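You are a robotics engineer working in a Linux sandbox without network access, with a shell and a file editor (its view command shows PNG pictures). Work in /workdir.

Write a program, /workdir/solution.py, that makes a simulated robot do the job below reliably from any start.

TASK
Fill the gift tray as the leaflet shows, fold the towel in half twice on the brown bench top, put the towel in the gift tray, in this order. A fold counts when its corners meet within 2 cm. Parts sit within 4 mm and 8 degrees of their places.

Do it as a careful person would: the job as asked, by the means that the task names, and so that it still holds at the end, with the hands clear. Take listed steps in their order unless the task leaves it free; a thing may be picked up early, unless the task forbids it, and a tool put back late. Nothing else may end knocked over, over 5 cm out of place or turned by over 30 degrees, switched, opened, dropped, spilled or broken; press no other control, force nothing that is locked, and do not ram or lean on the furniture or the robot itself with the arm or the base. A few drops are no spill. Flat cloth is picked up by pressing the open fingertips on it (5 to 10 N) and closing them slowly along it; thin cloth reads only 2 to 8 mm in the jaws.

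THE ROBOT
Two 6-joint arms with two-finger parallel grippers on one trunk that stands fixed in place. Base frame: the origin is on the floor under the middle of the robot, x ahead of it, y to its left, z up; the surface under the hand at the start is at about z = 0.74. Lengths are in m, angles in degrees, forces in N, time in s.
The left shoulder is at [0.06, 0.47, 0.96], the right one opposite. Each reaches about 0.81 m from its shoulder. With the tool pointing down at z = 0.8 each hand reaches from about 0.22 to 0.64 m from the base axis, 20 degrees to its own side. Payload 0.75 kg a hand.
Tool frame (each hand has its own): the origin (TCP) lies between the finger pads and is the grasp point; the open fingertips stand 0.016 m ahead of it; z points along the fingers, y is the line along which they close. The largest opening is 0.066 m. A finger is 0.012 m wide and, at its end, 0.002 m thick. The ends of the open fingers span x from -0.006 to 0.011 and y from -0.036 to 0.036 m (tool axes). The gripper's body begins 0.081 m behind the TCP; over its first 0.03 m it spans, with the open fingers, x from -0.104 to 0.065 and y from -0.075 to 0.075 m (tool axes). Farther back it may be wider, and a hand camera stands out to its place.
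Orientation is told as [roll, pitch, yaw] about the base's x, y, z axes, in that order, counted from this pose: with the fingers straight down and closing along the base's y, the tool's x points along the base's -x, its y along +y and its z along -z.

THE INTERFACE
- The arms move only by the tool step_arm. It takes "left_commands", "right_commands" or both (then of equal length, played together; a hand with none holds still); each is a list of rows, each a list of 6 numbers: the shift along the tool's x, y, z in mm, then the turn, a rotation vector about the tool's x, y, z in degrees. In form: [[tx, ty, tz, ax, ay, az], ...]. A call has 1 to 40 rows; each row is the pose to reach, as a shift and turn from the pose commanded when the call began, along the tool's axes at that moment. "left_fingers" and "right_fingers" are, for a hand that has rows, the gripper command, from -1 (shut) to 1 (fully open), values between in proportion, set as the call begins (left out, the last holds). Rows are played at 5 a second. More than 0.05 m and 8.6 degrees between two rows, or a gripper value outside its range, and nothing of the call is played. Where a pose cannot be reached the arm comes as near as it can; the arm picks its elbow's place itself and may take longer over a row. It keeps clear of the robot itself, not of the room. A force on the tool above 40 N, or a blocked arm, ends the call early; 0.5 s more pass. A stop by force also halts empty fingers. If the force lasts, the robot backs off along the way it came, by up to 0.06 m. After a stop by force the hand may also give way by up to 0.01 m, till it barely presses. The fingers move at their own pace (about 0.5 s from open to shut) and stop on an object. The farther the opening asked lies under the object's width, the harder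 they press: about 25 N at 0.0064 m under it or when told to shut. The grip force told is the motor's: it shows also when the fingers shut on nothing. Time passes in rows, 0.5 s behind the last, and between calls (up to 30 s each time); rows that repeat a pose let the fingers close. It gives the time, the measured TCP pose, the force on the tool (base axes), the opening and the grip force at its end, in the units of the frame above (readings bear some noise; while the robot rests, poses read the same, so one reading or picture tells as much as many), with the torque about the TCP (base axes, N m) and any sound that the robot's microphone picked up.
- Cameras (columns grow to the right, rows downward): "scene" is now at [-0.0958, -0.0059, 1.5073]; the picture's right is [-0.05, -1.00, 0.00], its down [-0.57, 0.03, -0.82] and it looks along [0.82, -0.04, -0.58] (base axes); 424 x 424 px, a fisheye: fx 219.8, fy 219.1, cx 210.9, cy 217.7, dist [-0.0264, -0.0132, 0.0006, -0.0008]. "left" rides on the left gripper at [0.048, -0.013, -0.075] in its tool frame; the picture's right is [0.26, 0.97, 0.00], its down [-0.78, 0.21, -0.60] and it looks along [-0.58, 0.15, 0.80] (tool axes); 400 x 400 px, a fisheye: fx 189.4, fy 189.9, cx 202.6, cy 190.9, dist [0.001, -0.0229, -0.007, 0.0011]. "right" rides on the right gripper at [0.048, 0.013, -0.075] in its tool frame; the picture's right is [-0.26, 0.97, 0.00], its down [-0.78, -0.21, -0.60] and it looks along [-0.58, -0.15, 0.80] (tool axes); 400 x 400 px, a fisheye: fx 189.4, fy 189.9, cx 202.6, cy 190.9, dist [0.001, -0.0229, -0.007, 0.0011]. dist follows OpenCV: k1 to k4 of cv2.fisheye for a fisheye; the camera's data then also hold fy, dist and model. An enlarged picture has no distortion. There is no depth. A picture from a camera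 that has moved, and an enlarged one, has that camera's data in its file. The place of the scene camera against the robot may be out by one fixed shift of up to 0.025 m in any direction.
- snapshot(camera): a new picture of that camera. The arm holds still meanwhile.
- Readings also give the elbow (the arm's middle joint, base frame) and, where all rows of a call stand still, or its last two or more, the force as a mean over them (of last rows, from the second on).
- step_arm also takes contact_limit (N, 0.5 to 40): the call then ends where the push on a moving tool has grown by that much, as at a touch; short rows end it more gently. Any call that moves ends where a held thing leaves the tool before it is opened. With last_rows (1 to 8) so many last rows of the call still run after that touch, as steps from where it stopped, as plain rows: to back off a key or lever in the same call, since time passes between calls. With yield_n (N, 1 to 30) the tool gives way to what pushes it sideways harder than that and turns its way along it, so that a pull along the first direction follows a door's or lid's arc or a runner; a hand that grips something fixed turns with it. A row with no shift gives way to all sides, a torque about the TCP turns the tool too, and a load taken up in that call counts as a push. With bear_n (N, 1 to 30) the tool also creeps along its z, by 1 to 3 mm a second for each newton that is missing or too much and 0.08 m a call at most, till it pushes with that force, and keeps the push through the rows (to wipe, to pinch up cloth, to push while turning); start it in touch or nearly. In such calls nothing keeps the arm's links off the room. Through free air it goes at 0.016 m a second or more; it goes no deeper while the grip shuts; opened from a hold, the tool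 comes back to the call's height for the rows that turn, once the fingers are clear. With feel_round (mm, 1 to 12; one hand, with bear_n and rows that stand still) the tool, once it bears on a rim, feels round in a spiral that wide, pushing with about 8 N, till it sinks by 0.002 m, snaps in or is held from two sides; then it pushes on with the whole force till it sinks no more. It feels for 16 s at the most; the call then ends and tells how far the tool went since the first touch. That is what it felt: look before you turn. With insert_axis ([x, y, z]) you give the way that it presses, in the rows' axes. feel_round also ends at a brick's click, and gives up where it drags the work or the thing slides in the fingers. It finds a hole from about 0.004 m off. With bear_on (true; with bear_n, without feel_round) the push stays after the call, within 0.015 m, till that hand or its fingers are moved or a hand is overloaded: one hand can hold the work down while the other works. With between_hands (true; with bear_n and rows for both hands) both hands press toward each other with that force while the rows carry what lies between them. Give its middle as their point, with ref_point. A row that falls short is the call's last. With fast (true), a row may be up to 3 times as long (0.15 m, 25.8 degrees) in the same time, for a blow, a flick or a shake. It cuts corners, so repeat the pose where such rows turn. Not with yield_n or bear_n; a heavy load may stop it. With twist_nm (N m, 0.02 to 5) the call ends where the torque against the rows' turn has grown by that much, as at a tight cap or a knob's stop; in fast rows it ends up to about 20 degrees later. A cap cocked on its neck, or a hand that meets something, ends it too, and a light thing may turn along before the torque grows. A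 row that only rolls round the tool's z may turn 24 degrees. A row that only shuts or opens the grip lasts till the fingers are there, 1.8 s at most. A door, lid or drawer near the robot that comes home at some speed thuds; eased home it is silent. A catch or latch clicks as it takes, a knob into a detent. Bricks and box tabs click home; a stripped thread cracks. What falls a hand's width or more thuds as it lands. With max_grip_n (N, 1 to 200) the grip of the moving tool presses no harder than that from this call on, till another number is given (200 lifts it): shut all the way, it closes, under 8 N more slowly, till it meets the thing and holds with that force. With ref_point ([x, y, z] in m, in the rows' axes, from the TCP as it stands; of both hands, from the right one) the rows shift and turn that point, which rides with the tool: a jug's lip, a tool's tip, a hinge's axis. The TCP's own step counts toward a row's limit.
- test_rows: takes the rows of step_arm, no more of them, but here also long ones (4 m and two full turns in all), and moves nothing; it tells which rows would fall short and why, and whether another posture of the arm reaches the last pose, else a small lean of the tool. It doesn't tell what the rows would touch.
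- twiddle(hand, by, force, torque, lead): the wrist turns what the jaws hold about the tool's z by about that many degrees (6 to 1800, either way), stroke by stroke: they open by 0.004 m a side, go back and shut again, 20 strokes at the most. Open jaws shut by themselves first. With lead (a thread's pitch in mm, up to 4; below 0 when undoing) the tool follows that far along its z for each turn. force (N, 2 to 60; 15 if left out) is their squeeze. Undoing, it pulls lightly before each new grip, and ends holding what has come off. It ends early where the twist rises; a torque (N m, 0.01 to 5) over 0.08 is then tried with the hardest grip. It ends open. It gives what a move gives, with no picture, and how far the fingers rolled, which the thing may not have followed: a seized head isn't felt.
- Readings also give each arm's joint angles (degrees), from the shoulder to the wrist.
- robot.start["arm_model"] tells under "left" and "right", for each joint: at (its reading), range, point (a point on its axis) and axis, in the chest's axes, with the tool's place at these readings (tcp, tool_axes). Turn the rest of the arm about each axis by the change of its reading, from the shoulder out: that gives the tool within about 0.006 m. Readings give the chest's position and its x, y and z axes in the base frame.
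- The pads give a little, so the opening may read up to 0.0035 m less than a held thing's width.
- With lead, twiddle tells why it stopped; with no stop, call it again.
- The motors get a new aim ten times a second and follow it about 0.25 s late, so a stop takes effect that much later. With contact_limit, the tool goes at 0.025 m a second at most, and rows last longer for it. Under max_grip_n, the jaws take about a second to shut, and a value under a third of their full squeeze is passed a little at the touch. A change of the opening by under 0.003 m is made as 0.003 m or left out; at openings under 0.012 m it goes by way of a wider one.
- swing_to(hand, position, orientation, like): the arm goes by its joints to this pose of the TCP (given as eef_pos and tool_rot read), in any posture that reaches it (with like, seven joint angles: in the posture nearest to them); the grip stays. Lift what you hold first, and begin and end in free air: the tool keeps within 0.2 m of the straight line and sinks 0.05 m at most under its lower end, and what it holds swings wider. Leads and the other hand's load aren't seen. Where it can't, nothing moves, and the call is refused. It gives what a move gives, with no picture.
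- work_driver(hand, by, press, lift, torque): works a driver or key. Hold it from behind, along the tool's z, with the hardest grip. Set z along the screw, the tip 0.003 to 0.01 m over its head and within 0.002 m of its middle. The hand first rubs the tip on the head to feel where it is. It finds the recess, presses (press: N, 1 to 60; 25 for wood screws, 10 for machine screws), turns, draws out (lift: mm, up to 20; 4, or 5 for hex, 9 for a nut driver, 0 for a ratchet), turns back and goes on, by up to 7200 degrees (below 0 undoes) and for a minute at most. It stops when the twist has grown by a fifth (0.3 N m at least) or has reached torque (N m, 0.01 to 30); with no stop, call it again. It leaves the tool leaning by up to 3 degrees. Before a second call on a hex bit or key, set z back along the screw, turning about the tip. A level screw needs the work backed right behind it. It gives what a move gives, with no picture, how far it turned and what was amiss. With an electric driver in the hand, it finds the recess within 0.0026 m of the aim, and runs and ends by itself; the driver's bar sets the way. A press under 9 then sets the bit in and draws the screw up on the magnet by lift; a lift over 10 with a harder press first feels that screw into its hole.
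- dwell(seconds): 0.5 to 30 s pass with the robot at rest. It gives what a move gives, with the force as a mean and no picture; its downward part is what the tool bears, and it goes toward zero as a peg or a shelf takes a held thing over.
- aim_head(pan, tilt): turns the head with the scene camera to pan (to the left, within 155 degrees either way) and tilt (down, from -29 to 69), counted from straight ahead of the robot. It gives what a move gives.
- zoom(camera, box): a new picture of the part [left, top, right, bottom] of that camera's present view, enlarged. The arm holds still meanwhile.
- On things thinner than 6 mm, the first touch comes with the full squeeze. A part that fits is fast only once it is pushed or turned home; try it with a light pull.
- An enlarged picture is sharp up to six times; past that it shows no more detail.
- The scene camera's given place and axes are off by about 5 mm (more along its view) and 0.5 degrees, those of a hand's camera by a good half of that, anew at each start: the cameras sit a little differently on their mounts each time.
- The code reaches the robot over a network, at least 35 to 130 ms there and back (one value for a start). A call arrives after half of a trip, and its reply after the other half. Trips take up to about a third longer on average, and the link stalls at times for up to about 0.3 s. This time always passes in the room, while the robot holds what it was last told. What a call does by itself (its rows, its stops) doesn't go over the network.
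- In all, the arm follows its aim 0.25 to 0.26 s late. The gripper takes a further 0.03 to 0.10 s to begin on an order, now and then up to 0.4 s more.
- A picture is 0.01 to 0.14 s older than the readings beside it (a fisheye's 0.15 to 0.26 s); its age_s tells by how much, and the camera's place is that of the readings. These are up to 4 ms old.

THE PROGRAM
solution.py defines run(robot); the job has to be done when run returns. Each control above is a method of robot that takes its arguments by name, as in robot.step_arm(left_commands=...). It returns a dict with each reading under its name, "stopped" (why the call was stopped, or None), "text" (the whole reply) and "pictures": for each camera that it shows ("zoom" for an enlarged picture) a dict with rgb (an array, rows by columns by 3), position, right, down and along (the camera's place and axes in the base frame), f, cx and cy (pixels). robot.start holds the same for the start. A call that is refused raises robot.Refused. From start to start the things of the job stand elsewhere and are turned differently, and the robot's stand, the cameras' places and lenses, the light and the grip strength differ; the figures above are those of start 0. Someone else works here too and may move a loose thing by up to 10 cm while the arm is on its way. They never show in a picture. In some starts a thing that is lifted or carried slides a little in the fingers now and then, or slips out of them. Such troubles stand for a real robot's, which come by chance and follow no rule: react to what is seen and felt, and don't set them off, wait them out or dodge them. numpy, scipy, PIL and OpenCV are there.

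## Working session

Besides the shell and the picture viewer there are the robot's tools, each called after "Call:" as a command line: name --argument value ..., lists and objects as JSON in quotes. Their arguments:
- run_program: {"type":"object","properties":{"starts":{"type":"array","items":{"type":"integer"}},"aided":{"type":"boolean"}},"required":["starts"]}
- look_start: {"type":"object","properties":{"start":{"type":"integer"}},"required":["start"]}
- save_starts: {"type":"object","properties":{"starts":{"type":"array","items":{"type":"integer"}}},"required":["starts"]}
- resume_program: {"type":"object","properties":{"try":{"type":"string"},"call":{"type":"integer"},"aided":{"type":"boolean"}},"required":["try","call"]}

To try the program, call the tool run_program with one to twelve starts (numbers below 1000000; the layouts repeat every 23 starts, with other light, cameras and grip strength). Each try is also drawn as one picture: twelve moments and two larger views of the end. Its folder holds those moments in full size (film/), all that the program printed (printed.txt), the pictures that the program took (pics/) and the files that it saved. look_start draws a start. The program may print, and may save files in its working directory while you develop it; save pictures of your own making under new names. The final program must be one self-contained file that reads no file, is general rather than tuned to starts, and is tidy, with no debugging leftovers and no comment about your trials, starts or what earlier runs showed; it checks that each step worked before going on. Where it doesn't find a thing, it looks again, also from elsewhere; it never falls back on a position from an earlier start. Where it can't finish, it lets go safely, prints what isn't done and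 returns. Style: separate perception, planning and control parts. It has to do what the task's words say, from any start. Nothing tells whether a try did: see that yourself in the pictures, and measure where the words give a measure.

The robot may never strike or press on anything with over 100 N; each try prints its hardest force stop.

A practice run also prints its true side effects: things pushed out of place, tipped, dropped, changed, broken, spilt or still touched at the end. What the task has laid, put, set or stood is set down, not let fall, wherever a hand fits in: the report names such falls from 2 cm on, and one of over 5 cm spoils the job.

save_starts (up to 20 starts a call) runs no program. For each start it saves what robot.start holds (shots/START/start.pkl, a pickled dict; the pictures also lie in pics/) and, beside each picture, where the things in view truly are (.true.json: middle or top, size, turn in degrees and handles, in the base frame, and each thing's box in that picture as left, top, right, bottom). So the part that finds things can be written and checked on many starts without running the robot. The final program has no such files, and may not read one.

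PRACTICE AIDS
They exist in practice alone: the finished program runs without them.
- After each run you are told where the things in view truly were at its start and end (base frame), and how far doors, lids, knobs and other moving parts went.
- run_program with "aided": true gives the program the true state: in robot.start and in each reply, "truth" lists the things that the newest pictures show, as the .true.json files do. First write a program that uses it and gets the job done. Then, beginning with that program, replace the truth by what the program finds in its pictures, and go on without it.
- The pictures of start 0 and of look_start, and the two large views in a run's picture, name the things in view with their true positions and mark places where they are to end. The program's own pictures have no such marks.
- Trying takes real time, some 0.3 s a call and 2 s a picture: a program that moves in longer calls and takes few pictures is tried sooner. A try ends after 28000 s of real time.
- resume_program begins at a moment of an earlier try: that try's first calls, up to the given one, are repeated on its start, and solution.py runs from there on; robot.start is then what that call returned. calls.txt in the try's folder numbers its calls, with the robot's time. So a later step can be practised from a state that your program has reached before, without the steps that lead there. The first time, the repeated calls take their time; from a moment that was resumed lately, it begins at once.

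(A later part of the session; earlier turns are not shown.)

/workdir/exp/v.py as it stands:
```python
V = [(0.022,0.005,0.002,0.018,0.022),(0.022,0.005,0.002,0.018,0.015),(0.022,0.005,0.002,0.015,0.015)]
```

```bash
cd /workdir; ls runs/109_start210/ runs/109_start210/pics | tail -40; tail -40 runs/109_start210/printed.txt; cat src/75_folding.py
```

```text
315_right.json
315_right.png
328_zoom.json
328_zoom.png
332_left.json
332_left.png
334_right.json
334_right.png
340_scene.json
340_scene.png
341_zoom.json
341_zoom.png
356_scene.json
356_scene.png
357_zoom.json
357_zoom.png
361_right.json
361_right.png
375_left.json
375_left.png
385_right.json
385_right.png
388_left.json
388_left.png
402_scene.json
402_scene.png
403_zoom.json
403_zoom.png
404_zoom.json
404_zoom.png
407_right.json
407_right.png
432_right.json
432_right.png
439_right.json
439_right.png
441_scene.json
441_scene.png
442_zoom.json
442_zoom.png
The gift tray is filled, with the folded towel in it.


# ======================================================================================
# The job: folding the towel and laying it in the tray
# ======================================================================================

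def found(corner):
    if corner is None:
        raise Setback("the towel's corner is not where it should be")
    return corner


class Folding:
    """Folds the towel in half twice and lays it in the tray."""

    def __init__(self, place):
        self.place, self.room, self.arms, self.eyes = place, place.room, place.arms, place.eyes
        self.hands = ClothHands(place)
        self.folds, self.turns, self.yaw, self.delivered = 0, 0, 0.0, False
        self.lower_corner, self.overshoot, self.shape = None, 0.0, None

    def outline(self, around=None, height=0.004):
        """The towel's outline in a close view of these points, or of wherever it is."""
        if around is None:
            around = self.eyes.find_towel().points
        bounds = box_corners(np.min(around, axis=0) - [0.05, 0.05, 0.0],
                             np.max(around, axis=0) + [0.05, 0.05, 0.02])
        outline = Outline(self.eyes.close_up("scene", bounds), height)
        check_towel()
        return outline

    def hem_at(self, site):
        """The short edge that lies about at a site, or None."""
        around = apply(site, box_corners([-0.04, -0.17, 0.0], [0.15, 0.17, 0.0]))
        hems = [hem for hem in self.outline(around).hems()
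                if np.linalg.norm(hem.middle - site[:3, 3]) < 0.12
                and abs(wrap(hem.facing - yaw_of(site))) < 0.6]
        note("hem", [(h.start[:2] * 1000, h.end[:2] * 1000, round(h.length, 3), round(np.degrees(h.facing))) for h in hems])
        return hems[0] if hems else None

    def outline_near(self, camera, point, height=0.004):
        view = (self.eyes.close_up(camera, point + 0.1 * circle(4)) if camera == "scene"
                else self.eyes.glance(camera))
        check_towel()
        return Outline(view, height, point)

    def corner_near(self, camera, point, inward, doubt):
        """The corner of one layer that a camera sees within `doubt` of a point, or None."""
        corners = self.outline_near(camera, point).corners()
        note("corner", camera, point[:2] * 1000, round(np.degrees(inward)), [(c.point[:2] * 1000, round(np.degrees(c.inward)), round(np.degrees(c.skew))) for c in corners])
        return min((corner for corner in corners if np.linalg.norm(corner.point - point) < doubt
                    and abs(wrap(corner.inward - inward)) < 0.8),
                   key=lambda corner: np.linalg.norm(corner.point - point), default=None)

    def stack_near(self, camera, point, inward, height):
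        """The place of a corner of several layers that a camera sees near a point, or None."""
        outline = self.outline_near(camera, point, height)
        corner = outline.stacked_corner(point, inward, 0.028)
        corner = outline.stacked_corner(point, inward, 0.045) if corner is None else corner
        note("corner stack", camera, point[:2] * 1000, corner if corner is None else corner[:2] * 1000)
        return corner

    def approach(self, hand, point, inward, height=0.07, doubt=0.03):
        """Brings a hand over the corner of one layer that lies about at a point. Returns that corner."""
        for shift in ([0.0, 0.0, 0.0], [-0.025, 0.025, 0.0], [-0.01, -0.03, 0.0], [0.03, 0.0, 0.0]):
            hold = ONE_LAYER.hold(point + about_z(inward) @ shift, inward)
            if self.hands.reaches({hand: hold}):
                self.hands.hover(hand, hold, ONE_LAYER.opening, height)
                corner = self.corner_near(hand, point, inward, doubt)
                if corner is not None:
                    return corner
        raise Setback(f"the {hand} hand does not find the towel's corner")

    def nip(self, hand, point, inward):
        """Takes the corner of one layer that lies about at a point."""
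        self.hands.take(hand, ONE_LAYER, self.approach(hand, point, inward).point, inward)

    def nip_square(self, hand, square):
        """Takes the hand's corner of the square's left side. Returns the hold on it."""
        pinch, (index, inward) = SIDE_PINCHES[hand], TAKEN[hand]
        point, inward = square.corners[index], square.yaw + inward
        self.hands.hover(hand, pinch.hold(point, inward), pinch.opening, 0.07)
        return self.hands.take(hand, pinch, found(self.stack_near(hand, point, inward, 0.008)), inward)

    def take_hem(self, outline):
        """Takes a short edge by both its corners."""
        hems = outline.hems(whole=False)
        note("hems", [(h.start[:2] * 1000, h.end[:2] * 1000, round(h.length, 3), round(np.degrees(h.facing))) for h in hems])
        if not hems:
            raise Setback("no short edge of the towel lies open")
        plan = plan_drag(self.room, hems[0])
        if plan is None:
            raise Setback("the hands cannot take the towel's short edge between them")
        drag, dragged = plan
        self.nip("left", hems[0].start, hems[0].facing - np.pi / 4)
        self.hands.carry([{"left": drag}], 0.012)
        for attempt in itertools.count():
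            try:
                corner = self.approach("right", dragged.end, dragged.facing + np.pi / 4, 0.13, 0.1)
                return self.nip("right", corner.point, corner.inward)
            except Setback:
                if attempt or self.hands.holds("right"):
                    raise
                self.place.back_off("right")

    def hang(self, site):
        """Lifts the towel by its short edge till it hangs free over the site."""
        start = levelled(Hem(*map(self.hands.tips, HANDS)).site)
        change = difference(site, start)
        keys = [hem_holds(nudged(start, share * change + [0, aside, 0, 0, 0, 0]), 0.0, height)
                for share, aside, height in ((0.0, 0.03, 0.12), (0.25, 0.05, 0.25), (0.6, 0.04, 0.38))]
        self.hands.carry([*keys, hem_holds(site, *HANGING)], 0.018)

    def sight_hem(self, hem):
        """The short edge on the bench as the hands' cameras see it, or None if it is tucked under."""
        ends = {"left": hem.start, "right": hem.end}
        for hand, end in ends.items():
            corner = self.corner_near(hand, end, hem.facing - SIDE[hand] * np.pi / 4, 0.025)
            ends[hand] = end if corner is None else corner.point
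        return Hem(*ends.values())

    def lay_half(self, site):
        """Lays the lower half of the towel on the bench. Returns its short edge."""
        aim = site @ LAYING_LEAD
        self.hang(aim)
        for attempt in range(3):
            self.hands.carry([hem_holds(aim, *key) for key in LAYING])
            landed = self.hem_at(site)
            cost = np.inf if landed is None else site_cost(self.room, landed.site)
            note("site", site[:2, 3] * 1000, np.degrees(yaw_of(site)), "cost", cost, site_cost(self.room, site))
            if cost < site_cost(self.room, site) + 1.5 * 2 ** attempt:
                return landed
            before = aim
            if landed is not None:
                aim = nudged(aim, 0.8 * difference(site, landed.site))
            self.hands.carry([*(hem_holds(before, *key) for key in LIFTING), hem_holds(aim, *HANGING)])
        raise Setback("the towel's lower edge does not come to lie where it can be folded")

    def fold_once(self, outline):
        """Lays half of the towel down and brings the other short edge onto its short edge."""
        site = plan_site(self.room)
        self.take_hem(outline)
        hem = self.lay_half(site)
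        self.hands.carry([landing_holds(hem, *key) for key in RETURNING[:2]])
        hem = self.sight_hem(hem)
        self.hands.carry([landing_holds(hem, *key) for key in RETURNING[2:]], 0.012)
        stat(self, "land1", hem.facing)
        self.hands.let_go(landing_holds(hem, *RETURNING[-1]))
        self.folds, self.yaw = 1, hem.facing

    def turn(self, square, goal):
        """Slides the square to a pose under the fingertips of both hands, pressing harder each time."""
        def holds(share, lift):
            return {hand: hold.moved((self.hands.level[hand] + lift) * UP) for hand, hold
                    in turning_holds(square.pose, goal, share).items()}

        height = max(0.0, 0.007 - 0.003 * self.turns)
        for hand, hold in holds(0.0, height).items():
            self.hands.hover(hand, hold, 0.012, 0.05)
            self.arms.sink(hand, self.hands.pose(hand, hold), (0.025, 0.01, 0.0))
        self.hands.sweep([holds(share, height) for share in (0.25, 0.5, 0.75, 1.0)], 0.008)
        self.turns, self.yaw = self.turns + 1, yaw_of(goal)
        self.hands.sweep([holds(1.0, lift) for lift in (0.03, 0.07)], 0.012)

    def sight_side(self, square):
        """Moves the square's right corners to where the hands' cameras see them; tells if both do."""
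        seen = {index: self.stack_near(hand, square.corners[index], square.yaw + inward, 0.007)
                for hand, (index, inward) in MET.items()}
        for index, point in seen.items():
            square.corners[index] = square.corners[index] if point is None else point
        self.lower_corner = seen[1]
        return seen[1] is not None

    def fold_again(self, square):
        """Brings the square's left side over to its right side."""
        taken = {hand: self.nip_square(hand, square) for hand in ("right", "left")}
        stat(self, "nipped", square.yaw)
        span = np.linalg.norm(self.hands.tips("left") - self.hands.tips("right")) + 0.002
        square = square.moved_to(square.pose @ frame([-0.005, 0.012, 0.0]))
        self.hands.carry_stack(taken, [side_holds(square, span, *key) for key in RAISING], TWO_LAYERS)
        square = square.moved_to(square.pose @ frame([0.018, -0.008, 0.0]))
        if not self.sight_side(square):
            square = square.moved_to(square.pose @ frame([0.0, -0.025, 0.0]))
            self.hands.carry([side_holds(square, span, *RAISING[-1])], 0.012)
            self.sight_side(square)
        stat(self, "raised", square.yaw)
        self.hands.carry([side_holds(square, span, *key) for key in LOWERING], 0.012)
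        stat(self, "land2", square.yaw)
        landing = side_holds(square, span, *LOWERING[-1])
        self.hands.let_go({"right": landing["right"]})
        self.folds, self.yaw = 2, square.yaw
        stat(self, "free", square.yaw)
        with contextlib.suppress(Setback):
            self.hands.stroke(*smoothing_strokes(square))
        self.hands.let_go({"left": landing["left"]})

    def sight_packet(self, packet):
        """The packet's loose corners as the right hand is to take them, seen from close by if it gets there.

        The lowest corner is hidden by now, so where it was seen before the fold counts by half.
        """
        corner, lower, self.lower_corner = packet.corners[1], self.lower_corner, None
        aside = heading(packet.yaw + np.pi / 2)
        if scoop_cost(self.room, corner, packet.yaw) < np.inf:
            self.hands.hover("right", FOUR_LAYERS.hold(*scoop_line(corner, packet.yaw)), FULL_OPENING, 0.08)
            corner = found(self.stack_near("right", corner, packet.yaw + np.pi / 4, 0.009))
            if lower is not None:
                self.overshoot = np.clip((lower - corner) @ aside, -0.005, 0.02)
        note("overshoot", self.overshoot)
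        return corner + self.overshoot / 2 * aside

    def deliver(self, packet):
        """Takes the packet by its loose corners and pulls it into the tray over an end wall."""
        self.eyes.find_tray()
        entry = plan_entry(self.room)
        if entry is None:
            raise Setback("the right hand cannot take the towel into the tray")
        note("entry", entry.goal[:2] * 1000, np.degrees(entry.tail))
        corner = self.sight_packet(packet)
        if scoop_cost(self.room, corner, packet.yaw) == np.inf:
            return self.hands.stroke(clearing_holds(packet))
        hold = self.hands.take("right", FOUR_LAYERS, *scoop_line(corner, packet.yaw))
        stat(self, "scooped", packet.yaw)
        taken = np.r_[hold.point[:2], BENCH_Z]
        leaving = [trailing_hold(taken, packet.yaw + TRAILING, *key) for key in LEAVING]
        self.hands.carry_stack({"right": hold}, leaving[:2], FOUR_LAYERS)
        stat(self, "lifted", packet.yaw)
        self.hands.carry(leaving[2:])
        over_bay = self.room.calibration.joints("right", self.hands.pose("right", entry.keys[0]["right"]))
        self.arms.follow({"right": joint_line("right", self.arms.joints("right"), over_bay, 0.015)})
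        self.hands.carry(entry.keys[1:2])
        stat(self, "carried", entry.tail - TRAILING)
        self.hands.carry(entry.keys[2:], 0.014)
        stat(self, "land3", entry.tail - TRAILING)
        self.hands.let_go(entry.keys[-1])
        self.yaw = yaw_of(entry.corner)
        stat(self, "in", self.yaw)
        self.square_up(entry)

    def sight_overhang(self, entry):
        """How far the right hand's camera sees the packet lie from the bay's side, or None."""
        for key in filter(self.hands.reaches, entry.lookouts()):
            self.hands.hover("right", key["right"], 0.012, 0.0)
            view, before = self.eyes.glance("right"), self.room.poses[TRAY]
            check_towel()
            self.eyes.follow_tray(view)
            entry.corner = self.room.poses[TRAY] @ inverse(before) @ entry.corner
            gap = Outline(view, 0.011, apply(entry.corner, [0.06, 0.12, 0.0])).overhang(entry.corner)
            note("  fold ", gap, "true", (1000 * apply(inverse(entry.corner), np.array(DEV["truth"]["towel"]["own_corners"])[DEV.get("order", [0, 1, 2, 3])])).round().astype(int).tolist() if DEV["truth"].get("towel") else "")
            if gap is not None:
                return gap
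        return None

    def square_up(self, entry):
        """Evens up the packet's loose corners against the side of the bay."""
        for _ in range(3):
            gap = self.sight_overhang(entry)
            if gap is None or gap < 0.006:
                return
            keys = entry.squaring_holds(min(gap, 0.05) - 0.003)
            if not self.hands.reaches(*keys):
                return
            self.hands.stroke(keys)

    def recognise(self, sheet, shape):
        """Whether a sheet has a shape. One that had it before keeps it when a side has been pushed in."""
        if sheet is None or not sheet.fits(shape, 0.045 if shape == self.shape else 0.022):
            return False
        self.shape = shape
        return True

    def run(self):
        persist(self.work, self.recover, 8)

    def work(self):
        """Looks at the towel and takes the step that its shape calls for, till it lies in the tray."""
        for _ in range(10):
            self.place.park(*HANDS)
            outline = self.outline(height=0.004 + 0.005 * self.folds)
            sheet = outline.sheet(self.yaw)
            note("SHAPE", self.folds, round(outline.area, 4), sheet and (sheet.corners[:, :2].ravel() * 1000, sheet.sides * 1000, round(np.degrees(sheet.yaw))))
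            if self.folds == 2 and bay_excess(self.room, outline.points) < 0.045:
                stat(self, "end", self.yaw)
                note("bay", bay_excess(self.room, outline.points))
                self.delivered = True
                if outline.is_rumpled():
                    self.folds = 0
                    raise Defeat("the towel has come apart on its way into the tray")
                return
            if self.folds == 2 and self.recognise(sheet, PACKET):
                stat(self, "packet", sheet.yaw)
                self.deliver(sheet)
            elif self.folds and self.recognise(sheet, SQUARE):
                stat(self, "square", sheet.yaw)
                self.folds, goal = 1, plan_square(self.room)
                if goal is None:
                    raise Defeat("the bench has no room for the second fold")
                note("cost", square_cost(self.room, sheet), square_cost(self.room, square_at(goal)), 1000 * difference(sheet.pose, goal))
                if square_cost(self.room, sheet) < square_cost(self.room, square_at(goal)) + 0.8:
                    self.fold_again(sheet)
                else:
                    self.turn(sheet, goal)
            elif self.folds:
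                stat(self, "odd", self.yaw)
                raise Setback("the towel does not lie neatly folded")
            else:
                self.fold_once(outline)
        raise Defeat("the towel does not come to lie as it should")

    def recover(self):
        """Lowers what the hands hold to the bench and lets it go."""
        holding = [hand for hand in HANDS if self.hands.holds(hand)]
        if holding:
            with contextlib.suppress(Setback):
                self.hands.put_down(holding)
        if self.hands.shut:
            self.arms.grip(dict.fromkeys(self.hands.shut, 0.04))
            self.hands.shut.clear()
        self.place.back_off(*HANDS)

    def undone(self):
        steps = ["fold the towel in half", "fold the towel in half again"][self.folds:]
        return steps if self.delivered else [*steps, "put the towel in the gift tray"]
```

```bash
cd /workdir; cat /tmp/v.py; cat tools/judge.py; head -30 /tmp/b108.txt; nproc
```

```text
exec(open('/workdir/tools/dev.py').read())
from PIL import Image
def load(run,n):
    p=json.load(open(f'/workdir/runs/{run}/pics/{n}.json')); p['rgb']=np.asarray(Image.open(f'/workdir/runs/{run}/pics/{n}.png').convert('RGB'))
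    return p
def view(run,n,ref):
    v0=load(run,ref); b=View(v0,reported_pose(v0),None).balance
    p=load(run,n); return View(p,reported_pose(p),b)
if __name__=='__main__':
  for n in ('315_zoom','351_zoom'):
    o=Outline(view('106_start176',n,'314_scene'),0.009); s=o.sheet(1.1)
    print(n,s.corners[:,:2].ravel()*1000,s.sides*1000,np.degrees(s.yaw),np.linalg.norm(s.corners[:2]-s.corners[2:],axis=1)*1000)
import sys, numpy as np, itertools
# rows: start | tray x y deg | jar | shampoo x y deg | oil | tie x y deg | mist | cond | 4 corners
PY = dict(jar=-0.1217, sham=-0.0654, oil=-0.0177, tie=0.0290, mist=0.0748, cond=0.1267)
for line in open(sys.argv[1]):
    if not line.strip(): continue
    f=[list(map(float,p.split())) for p in line.split('|')]
    s=int(f[0][0]); tx,ty,td=f[1]; c,sn=np.cos(np.radians(td)),np.sin(np.radians(td))
    R=np.array([[c,-sn],[sn,c]])
    errs=[];rots=[]
    for (n,y),p in zip(PY.items(),f[2:8]):
        q=R.T@(np.array(p[:2])-[tx,ty]); errs.append(1000*np.hypot(q[0]+0.088,q[1]-y))
        if len(p)>2: rots.append(abs((p[2]-td+90)%180-90))
    C=np.array(f[8]).reshape(4,3)
    g=max(np.linalg.norm(a[:2]-b[:2]) for a,b in itertools.combinations(C,2))*1000
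    g3=max(np.linalg.norm(a-b) for a,b in itertools.combinations(C,2))*1000
    adj=[np.linalg.norm(C[i]-C[(i+1)%4])*1000 for i in range(4)]
    q=(C[:,:2]-[tx,ty])@R
    print(s,'parts mm',np.round(errs,1).max(),'rot',max(rots),'| horiz gap',round(g),'3D',round(g3),'adjacent',np.round(adj).astype(int),'z',np.round((C[:,2]-0.744)*1000).astype(int),'in tray',np.round(q.mean(0)*1000))
195|0.489 -0.276 -159|0.529 -0.13|0.548 -0.182 21|0.566 -0.228|0.581 -0.272 21|0.599 -0.314|0.618 -0.362|0.568 -0.375 0.765 0.572 -0.373 0.747 0.581 -0.37 0.747 0.573 -0.373 0.76
196|0.429 -0.25 -89|0.305 -0.164|0.361 -0.162 -89|0.41 -0.162|0.457 -0.16 -90|0.503 -0.161|0.554 -0.159|0.558 -0.206 0.757 0.54 -0.209 0.746 0.535 -0.196 0.751 0.556 -0.195 0.747
197|0.559 -0.27 -116|0.488 -0.138|0.539 -0.162 64|0.581 -0.182|0.623 -0.203 -116|0.665 -0.223|0.712 -0.245|0.687 -0.281 0.77 0.691 -0.286 0.747 0.69 -0.275 0.748 0.687 -0.273 0.768
198|0.463 -0.397 24|0.432 -0.544|0.41 -0.493 24|0.391 -0.448|0.371 -0.407 23|0.353 -0.364|0.332 -0.317|0.615 -0.464 0.764 0.612 -0.467 0.747 0.622 -0.463 0.749 0.62 -0.459 0.76
199|0.436 -0.303 -87|0.31 -0.22|0.366 -0.217 93|0.415 -0.216|0.462 -0.214 92|0.506 -0.211|0.559 -0.208|0.565 -0.26 0.779 0.564 -0.25 0.747 0.568 -0.244 0.75 0.566 -0.244 0.756
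200|0.481 -0.324 -73|0.338 -0.276|0.393 -0.26 107|0.439 -0.245|0.485 -0.232 106|0.528 -0.218|0.577 -0.203|0.395 -0.464 0.759 0.407 -0.457 0.747 0.403 -0.472 0.747 0.404 -0.472 0.756
201|0.535 -0.426 8|0.464 -0.558|0.457 -0.503 -172|0.451 -0.455|0.444 -0.408 7|0.437 -0.364|0.431 -0.313|0.664 -0.52 0.769 0.646 -0.528 0.747 0.657 -0.531 0.75 0.667 -0.518 0.765
202|0.447 -0.333 -84|0.317 -0.257|0.372 -0.252 96|0.421 -0.247|0.468 -0.242 -85|0.513 -0.238|0.564 -0.232|0.571 -0.273 0.775 0.57 -0.278 0.747 0.565 -0.268 0.746 0.569 -0.268 0.761
203|0.465 -0.284 -93|0.35 -0.188|0.405 -0.193 -94|0.453 -0.194|0.501 -0.198 -94|0.546 -0.2|0.598 -0.203|0.601 -0.247 0.773 0.586 -0.253 0.746 0.582 -0.238 0.749 0.593 -0.239 0.757
204|0.485 -0.315 26|0.459 -0.463|0.433 -0.412 25|0.413 -0.368|0.392 -0.327 25|0.372 -0.286|0.351 -0.238|0.634 -0.371 0.771 0.632 -0.373 0.747 0.641 -0.368 0.75 0.641 -0.367 0.763
205|0.435 -0.241 82|0.544 -0.344|0.487 -0.336 82|0.44 -0.331|0.394 -0.324 82|0.348 -0.317|0.297 -0.31|0.568 -0.141 0.769 0.567 -0.148 0.747 0.57 -0.141 0.747 0.568 -0.14 0.754
206|0.472 -0.349 -103|0.372 -0.235|0.427 -0.248 -103|0.474 -0.259|0.521 -0.27 -104|0.565 -0.28|0.616 -0.291|0.602 -0.332 0.76 0.606 -0.347 0.747 0.611 -0.333 0.747 0.588 -0.324 0.773
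2
```

View /workdir/runs/109_start210/pics/442_zoom.png

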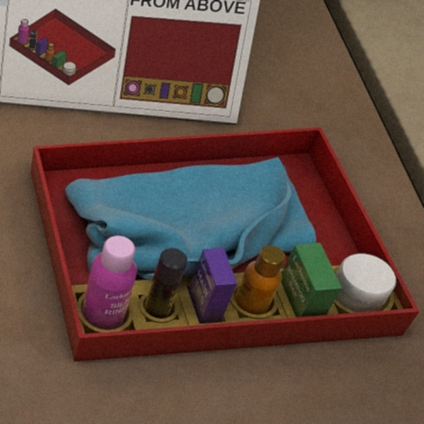

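```bash
cd /workdir; cat src/37_cloth.py; for s in 207 208 209 210 211 212 213 214 215 216 217 218; do ls runs/109_start$s/pics/*.png | tail -2 | xargs -n1 basename | tr '\n' ' '; echo; done
```

```text
# ======================================================================================
# Perception: the towel
# ======================================================================================

TOWEL_WIDTH, FOLD_WIDTH = 0.252, 0.126
SQUARE, PACKET = (0.246, 0.260), (0.252, 0.138)


@dataclass
class Line:
    """A straight stretch of an outline, with the cloth on its left."""
    point: np.ndarray
    way: np.ndarray

    @property
    def inward(self):
        return np.cross(UP, self.way)

    def crossing(self, other):
        along = cross2(other.point - self.point, other.way) / cross2(self.way, other.way)
        return self.point + along * self.way


def fit_line(points, way):
    """The line through most of the points that runs roughly along `way`."""
    weights = np.ones(len(points))
    for softness in (0.006, 0.003, 0.002, 0.002):
        line = Line(weights @ points / weights.sum(), way)
        along, across = (points - line.point) @ way, (points - line.point) @ line.inward
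        slope = (weights * along) @ across / ((weights * along) @ along + 1e-9)
        way = unit(way + slope * line.inward)
        weights = 1.0 / (1.0 + ((across - slope * along) / softness) ** 2)
    return Line(line.point, way)


@dataclass
class Corner:
    """A corner of an outline, with the bearings along which the outline comes and goes."""
    point: np.ndarray
    coming: float
    going: float
    index: int

    @property
    def inward(self):
        return self.going + np.pi / 2 - wrap(self.going - self.coming) / 2

    @property
    def skew(self):
        return abs(wrap(self.going - self.coming - np.pi / 2))


@dataclass
class Hem:
    """A short edge of the towel from corner to corner, with the cloth on its left."""
    start: np.ndarray
    end: np.ndarray

    @property
    def middle(self):
        return (self.start + self.end) / 2

    @property
    def length(self):
        return float(np.linalg.norm(self.end - self.start))

    @property
    def facing(self):
        """The bearing from the edge into the cloth."""
        return wrap(bearing(self.end - self.start) + np.pi / 2)

    @property
    def site(self):
        return frame(self.middle, about_z(self.facing))


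@dataclass
class Sheet:
    """The folded towel's corners, counter-clockwise from the left one of its short edges."""
    corners: np.ndarray

    @property
    def yaw(self):
        return bearing(self.corners[2:].mean(0) - self.corners[:2].mean(0))

    @property
    def pose(self):
        return frame(self.corners.mean(0), about_z(self.yaw))

    @property
    def right_side(self):
        """The frame at the near right corner whose x points to the far right one."""
        return frame(self.corners[1], about_z(bearing(self.corners[2] - self.corners[1])))

    @property
    def sides(self):
        return np.linalg.norm(self.corners - np.roll(self.corners, -1, axis=0), axis=1)

    def moved_to(self, pose):
        return Sheet(apply(pose @ inverse(self.pose), self.corners))

    def fits(self, size, leeway):
        """Whether it is a rectangle of about this length and width."""
        diagonals = np.linalg.norm(self.corners[:2] - self.corners[2:], axis=1)
        return max(*np.abs(self.sides - np.tile(size[::-1], 2)), 0.73 * np.ptp(diagonals)) < leeway


class Outline:
    """The outline, counter-clockwise, of the towel's largest patch or of that `near` a point.

    It is taken to lie `height` over the bench, and is `sure` where nothing hides its outside.
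    """

    CELL, STEP = 0.0015, 0.002
    LOW, HIGH = np.array([0.10, -0.80]), np.array([0.95, 0.85])

    def __init__(self, view, height=0.004, near=None):
        xs, ys = (np.arange(low, high, self.CELL) for low, high in zip(self.LOW, self.HIGH))
        grid = np.stack(np.broadcast_arrays(xs, ys[:, None], BENCH_Z + height), -1).astype(np.float32)
        at = view.project(grid)
        seen = np.uint8(sample(view.open, at) > 0.99)
        cloth = np.uint8(sample(view.colour("blue"), at) > 0.3) * seen
        cloth = cv2.morphologyEx(cv2.morphologyEx(cloth, cv2.MORPH_OPEN, disc(1)), cv2.MORPH_CLOSE, disc(2))
        contours = cv2.findContours(cloth, cv2.RETR_EXTERNAL, cv2.CHAIN_APPROX_NONE)[0]
        contour = max((each for each in contours if cv2.contourArea(each) * self.CELL ** 2 > 0.0006),
                      key=cv2.contourArea if near is None else lambda each: cv2.pointPolygonTest(
                          each, ((near[:2] - self.LOW) / self.CELL).tolist(), True),
                      default=np.zeros((1, 1, 2), np.int32))
        self.area = cv2.contourArea(contour) * self.CELL ** 2
        shade = cv2.GaussianBlur(np.log(sample(view.rgb.sum(2), at) + 0.01), (0, 0), 2.0)
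        self.relief = np.hypot(*np.gradient(shade)) / self.CELL
        cells = contour[::-1 if cv2.contourArea(contour, True) < 0 else 1, 0].astype(float)
        cells = gaussian_filter1d(cells, 1.5, axis=0, mode="wrap")
        marks = np.r_[0.0, np.cumsum(np.linalg.norm(np.roll(cells, -1, axis=0) - cells, axis=1))]
        steps = np.arange(0.0, marks[-1] + 1e-9, self.STEP / self.CELL)
        cells = np.array([np.interp(steps, marks, np.r_[column, column[0]]) for column in cells.T]).T
        self.points = np.c_[self.LOW + cells * self.CELL, np.full(len(cells), BENCH_Z)]
        self.sure = sample(cv2.erode(seen, disc(3)), cells[None])[0] > 0

    def side(self, start, end, reach=0.015):
        """The line of the outline that runs near the way between two points, or None."""
        guess = Line((start + end) / 2, unit((end - start) * [1.0, 1.0, 0.0]))
        ways = unit(np.roll(self.points, -3, axis=0) - np.roll(self.points, 3, axis=0))
        offsets = self.points - guess.point
        near = (self.sure & (np.abs(offsets @ guess.way) < np.linalg.norm(end - start) / 2)
                & (np.abs(offsets @ guess.inward) < reach) & (ways @ guess.way > 0.85))
        return fit_line(self.points[near], guess.way) if near.sum() >= 6 else None

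    def corners(self, leg=0.03):
        """The corners that are about square."""
        count, span = len(self.points), int(leg / self.STEP)
        coming = self.points - np.roll(self.points, span, axis=0)
        going = np.roll(coming, -span, axis=0)
        turns = np.arctan2(cross2(coming, going), np.sum(coming * going, axis=1))
        peaks = (turns > 0.8) & (turns == maximum_filter1d(turns, 2 * span + 1, mode="wrap"))
        corners = []
        for index in np.flatnonzero(peaks):
            legs = [(index + sign * np.arange(3, span + 4)) % count for sign in (-1, 1)]
            if all(self.sure[each[:span * 2 // 3]].all() for each in legs):
                first, second = (fit_line(self.points[each[self.sure[each]]], unit(way[index]))
                                 for each, way in zip(legs, (coming, going)))
                corners.append(Corner(first.crossing(second), bearing(first.way),
                                      bearing(second.way), index))
        return [corner for corner in corners if corner.skew < 0.6
                and np.linalg.norm(corner.point - self.points[corner.index]) < 0.015]

    def stacked_corner(self, point, inward, doubt):
        """Where the sides of a square corner near a point meet, whatever steps its layers make; or None."""
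        coming, going = heading(inward + np.pi / 4), heading(inward - np.pi / 4)
        sides = [self.side(point + 0.08 * coming, point, doubt),
                 self.side(point, point + 0.08 * going, doubt)]
        if any(side is None for side in sides) or cross2(sides[0].way, sides[1].way) < 0.9:
            return None
        return sides[0].crossing(sides[1])

    def roughness(self, points):
        """How steeply the cloth's shading changes at these points, which tells of creases."""
        return float(sample(self.relief, ((points[:, :2] - self.LOW) / self.CELL)[None]).mean())

    def is_rumpled(self):
        """Whether creases run all over the cloth."""
        mask = np.zeros(self.relief.shape, np.uint8)
        cv2.fillPoly(mask, [np.int32((self.points[:, :2] - self.LOW) / self.CELL)], 1)
        relief = self.relief[cv2.erode(mask, disc(12)) > 0]
        return np.sum(relief > 3.2) > len(relief) / 2

    def hems(self, whole=True):
        """The stretches that may be a short edge with flat cloth behind it, the likeliest first.

        Each begins at a corner. Unless it is to be `whole`, the corner at its end may be tucked in.
        """
        found, corners = [], self.corners()
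        for first in corners:
            ahead = np.roll(self.points, -first.index, axis=0)
            ends = [(each.point, (each.index - first.index) % len(ahead), 0.03 * each.skew)
                    for each in corners]
            ends += [(point, 85, 0.04) for point in ahead[85:86] if not whole]
            for end, count, doubt in ends:
                hem = Hem(first.point, end)
                if (0.19 if whole else 0.16) < hem.length < 0.28:
                    bulge = np.abs((ahead[:count] - hem.start) @ heading(hem.facing)).max()
                    rough = self.roughness(apply(hem.site, list(itertools.product(
                        np.linspace(0.02, 0.05, 7), np.linspace(-0.4, 0.4, 40) * hem.length, [0.0]))))
                    if bulge < 0.024 and rough < 10:
                        found.append((0.3 * abs(hem.length - TOWEL_WIDTH) + bulge + 0.03 * first.skew
                                      + doubt + 0.01 * rough, hem))
        return [hem for _, hem in sorted(found, key=lambda each: each[0])]

    def sheet(self, yaw):
        """The quadrangle that the outline makes, taken as turned about by `yaw`; or None."""
        box = cv2.boxPoints(cv2.minAreaRect(np.float32(self.points[:, :2])))
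        box = np.c_[box, np.full(4, BENCH_Z)]
        box = np.roll(box, -np.argmin((box + np.roll(box, -1, axis=0)) @ heading(yaw)), axis=0)
        sides = [self.side(a + 0.1 * (b - a), b + 0.1 * (a - b), 0.03)
                 for a, b in zip(box, np.roll(box, -1, axis=0))]
        if any(side is None for side in sides):
            return None
        return Sheet(np.array([sides[index - 1].crossing(side) for index, side in enumerate(sides)]))

    def overhang(self, corner):
        """How far a packet's loose side lies from the x of a frame at its loose corners, or None.

        The place of its fold tells that, as the corners themselves hide each other.
        """
        fold = self.side(*apply(corner, [[0.12, 0.14, 0.0], [0.0, 0.14, 0.0]]), 0.04)
        if fold is None:
            return None
        return apply(inverse(corner), fold.crossing(Line(corner[:3, 3], corner[:3, 1])))[1] - FOLD_WIDTH
477_scene.png 478_zoom.png 
517_scene.png 518_zoom.png 
393_scene.png 394_zoom.png 
441_scene.png 442_zoom.png 
479_scene.png 480_zoom.png 
472_scene.png 473_zoom.png 
395_scene.png 396_zoom.png 
465_scene.png 466_zoom.png 
396_scene.png 397_zoom.png 
409_scene.png 410_zoom.png 
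419_scene.png 420_zoom.png 
489_scene.png 490_zoom.png 
```

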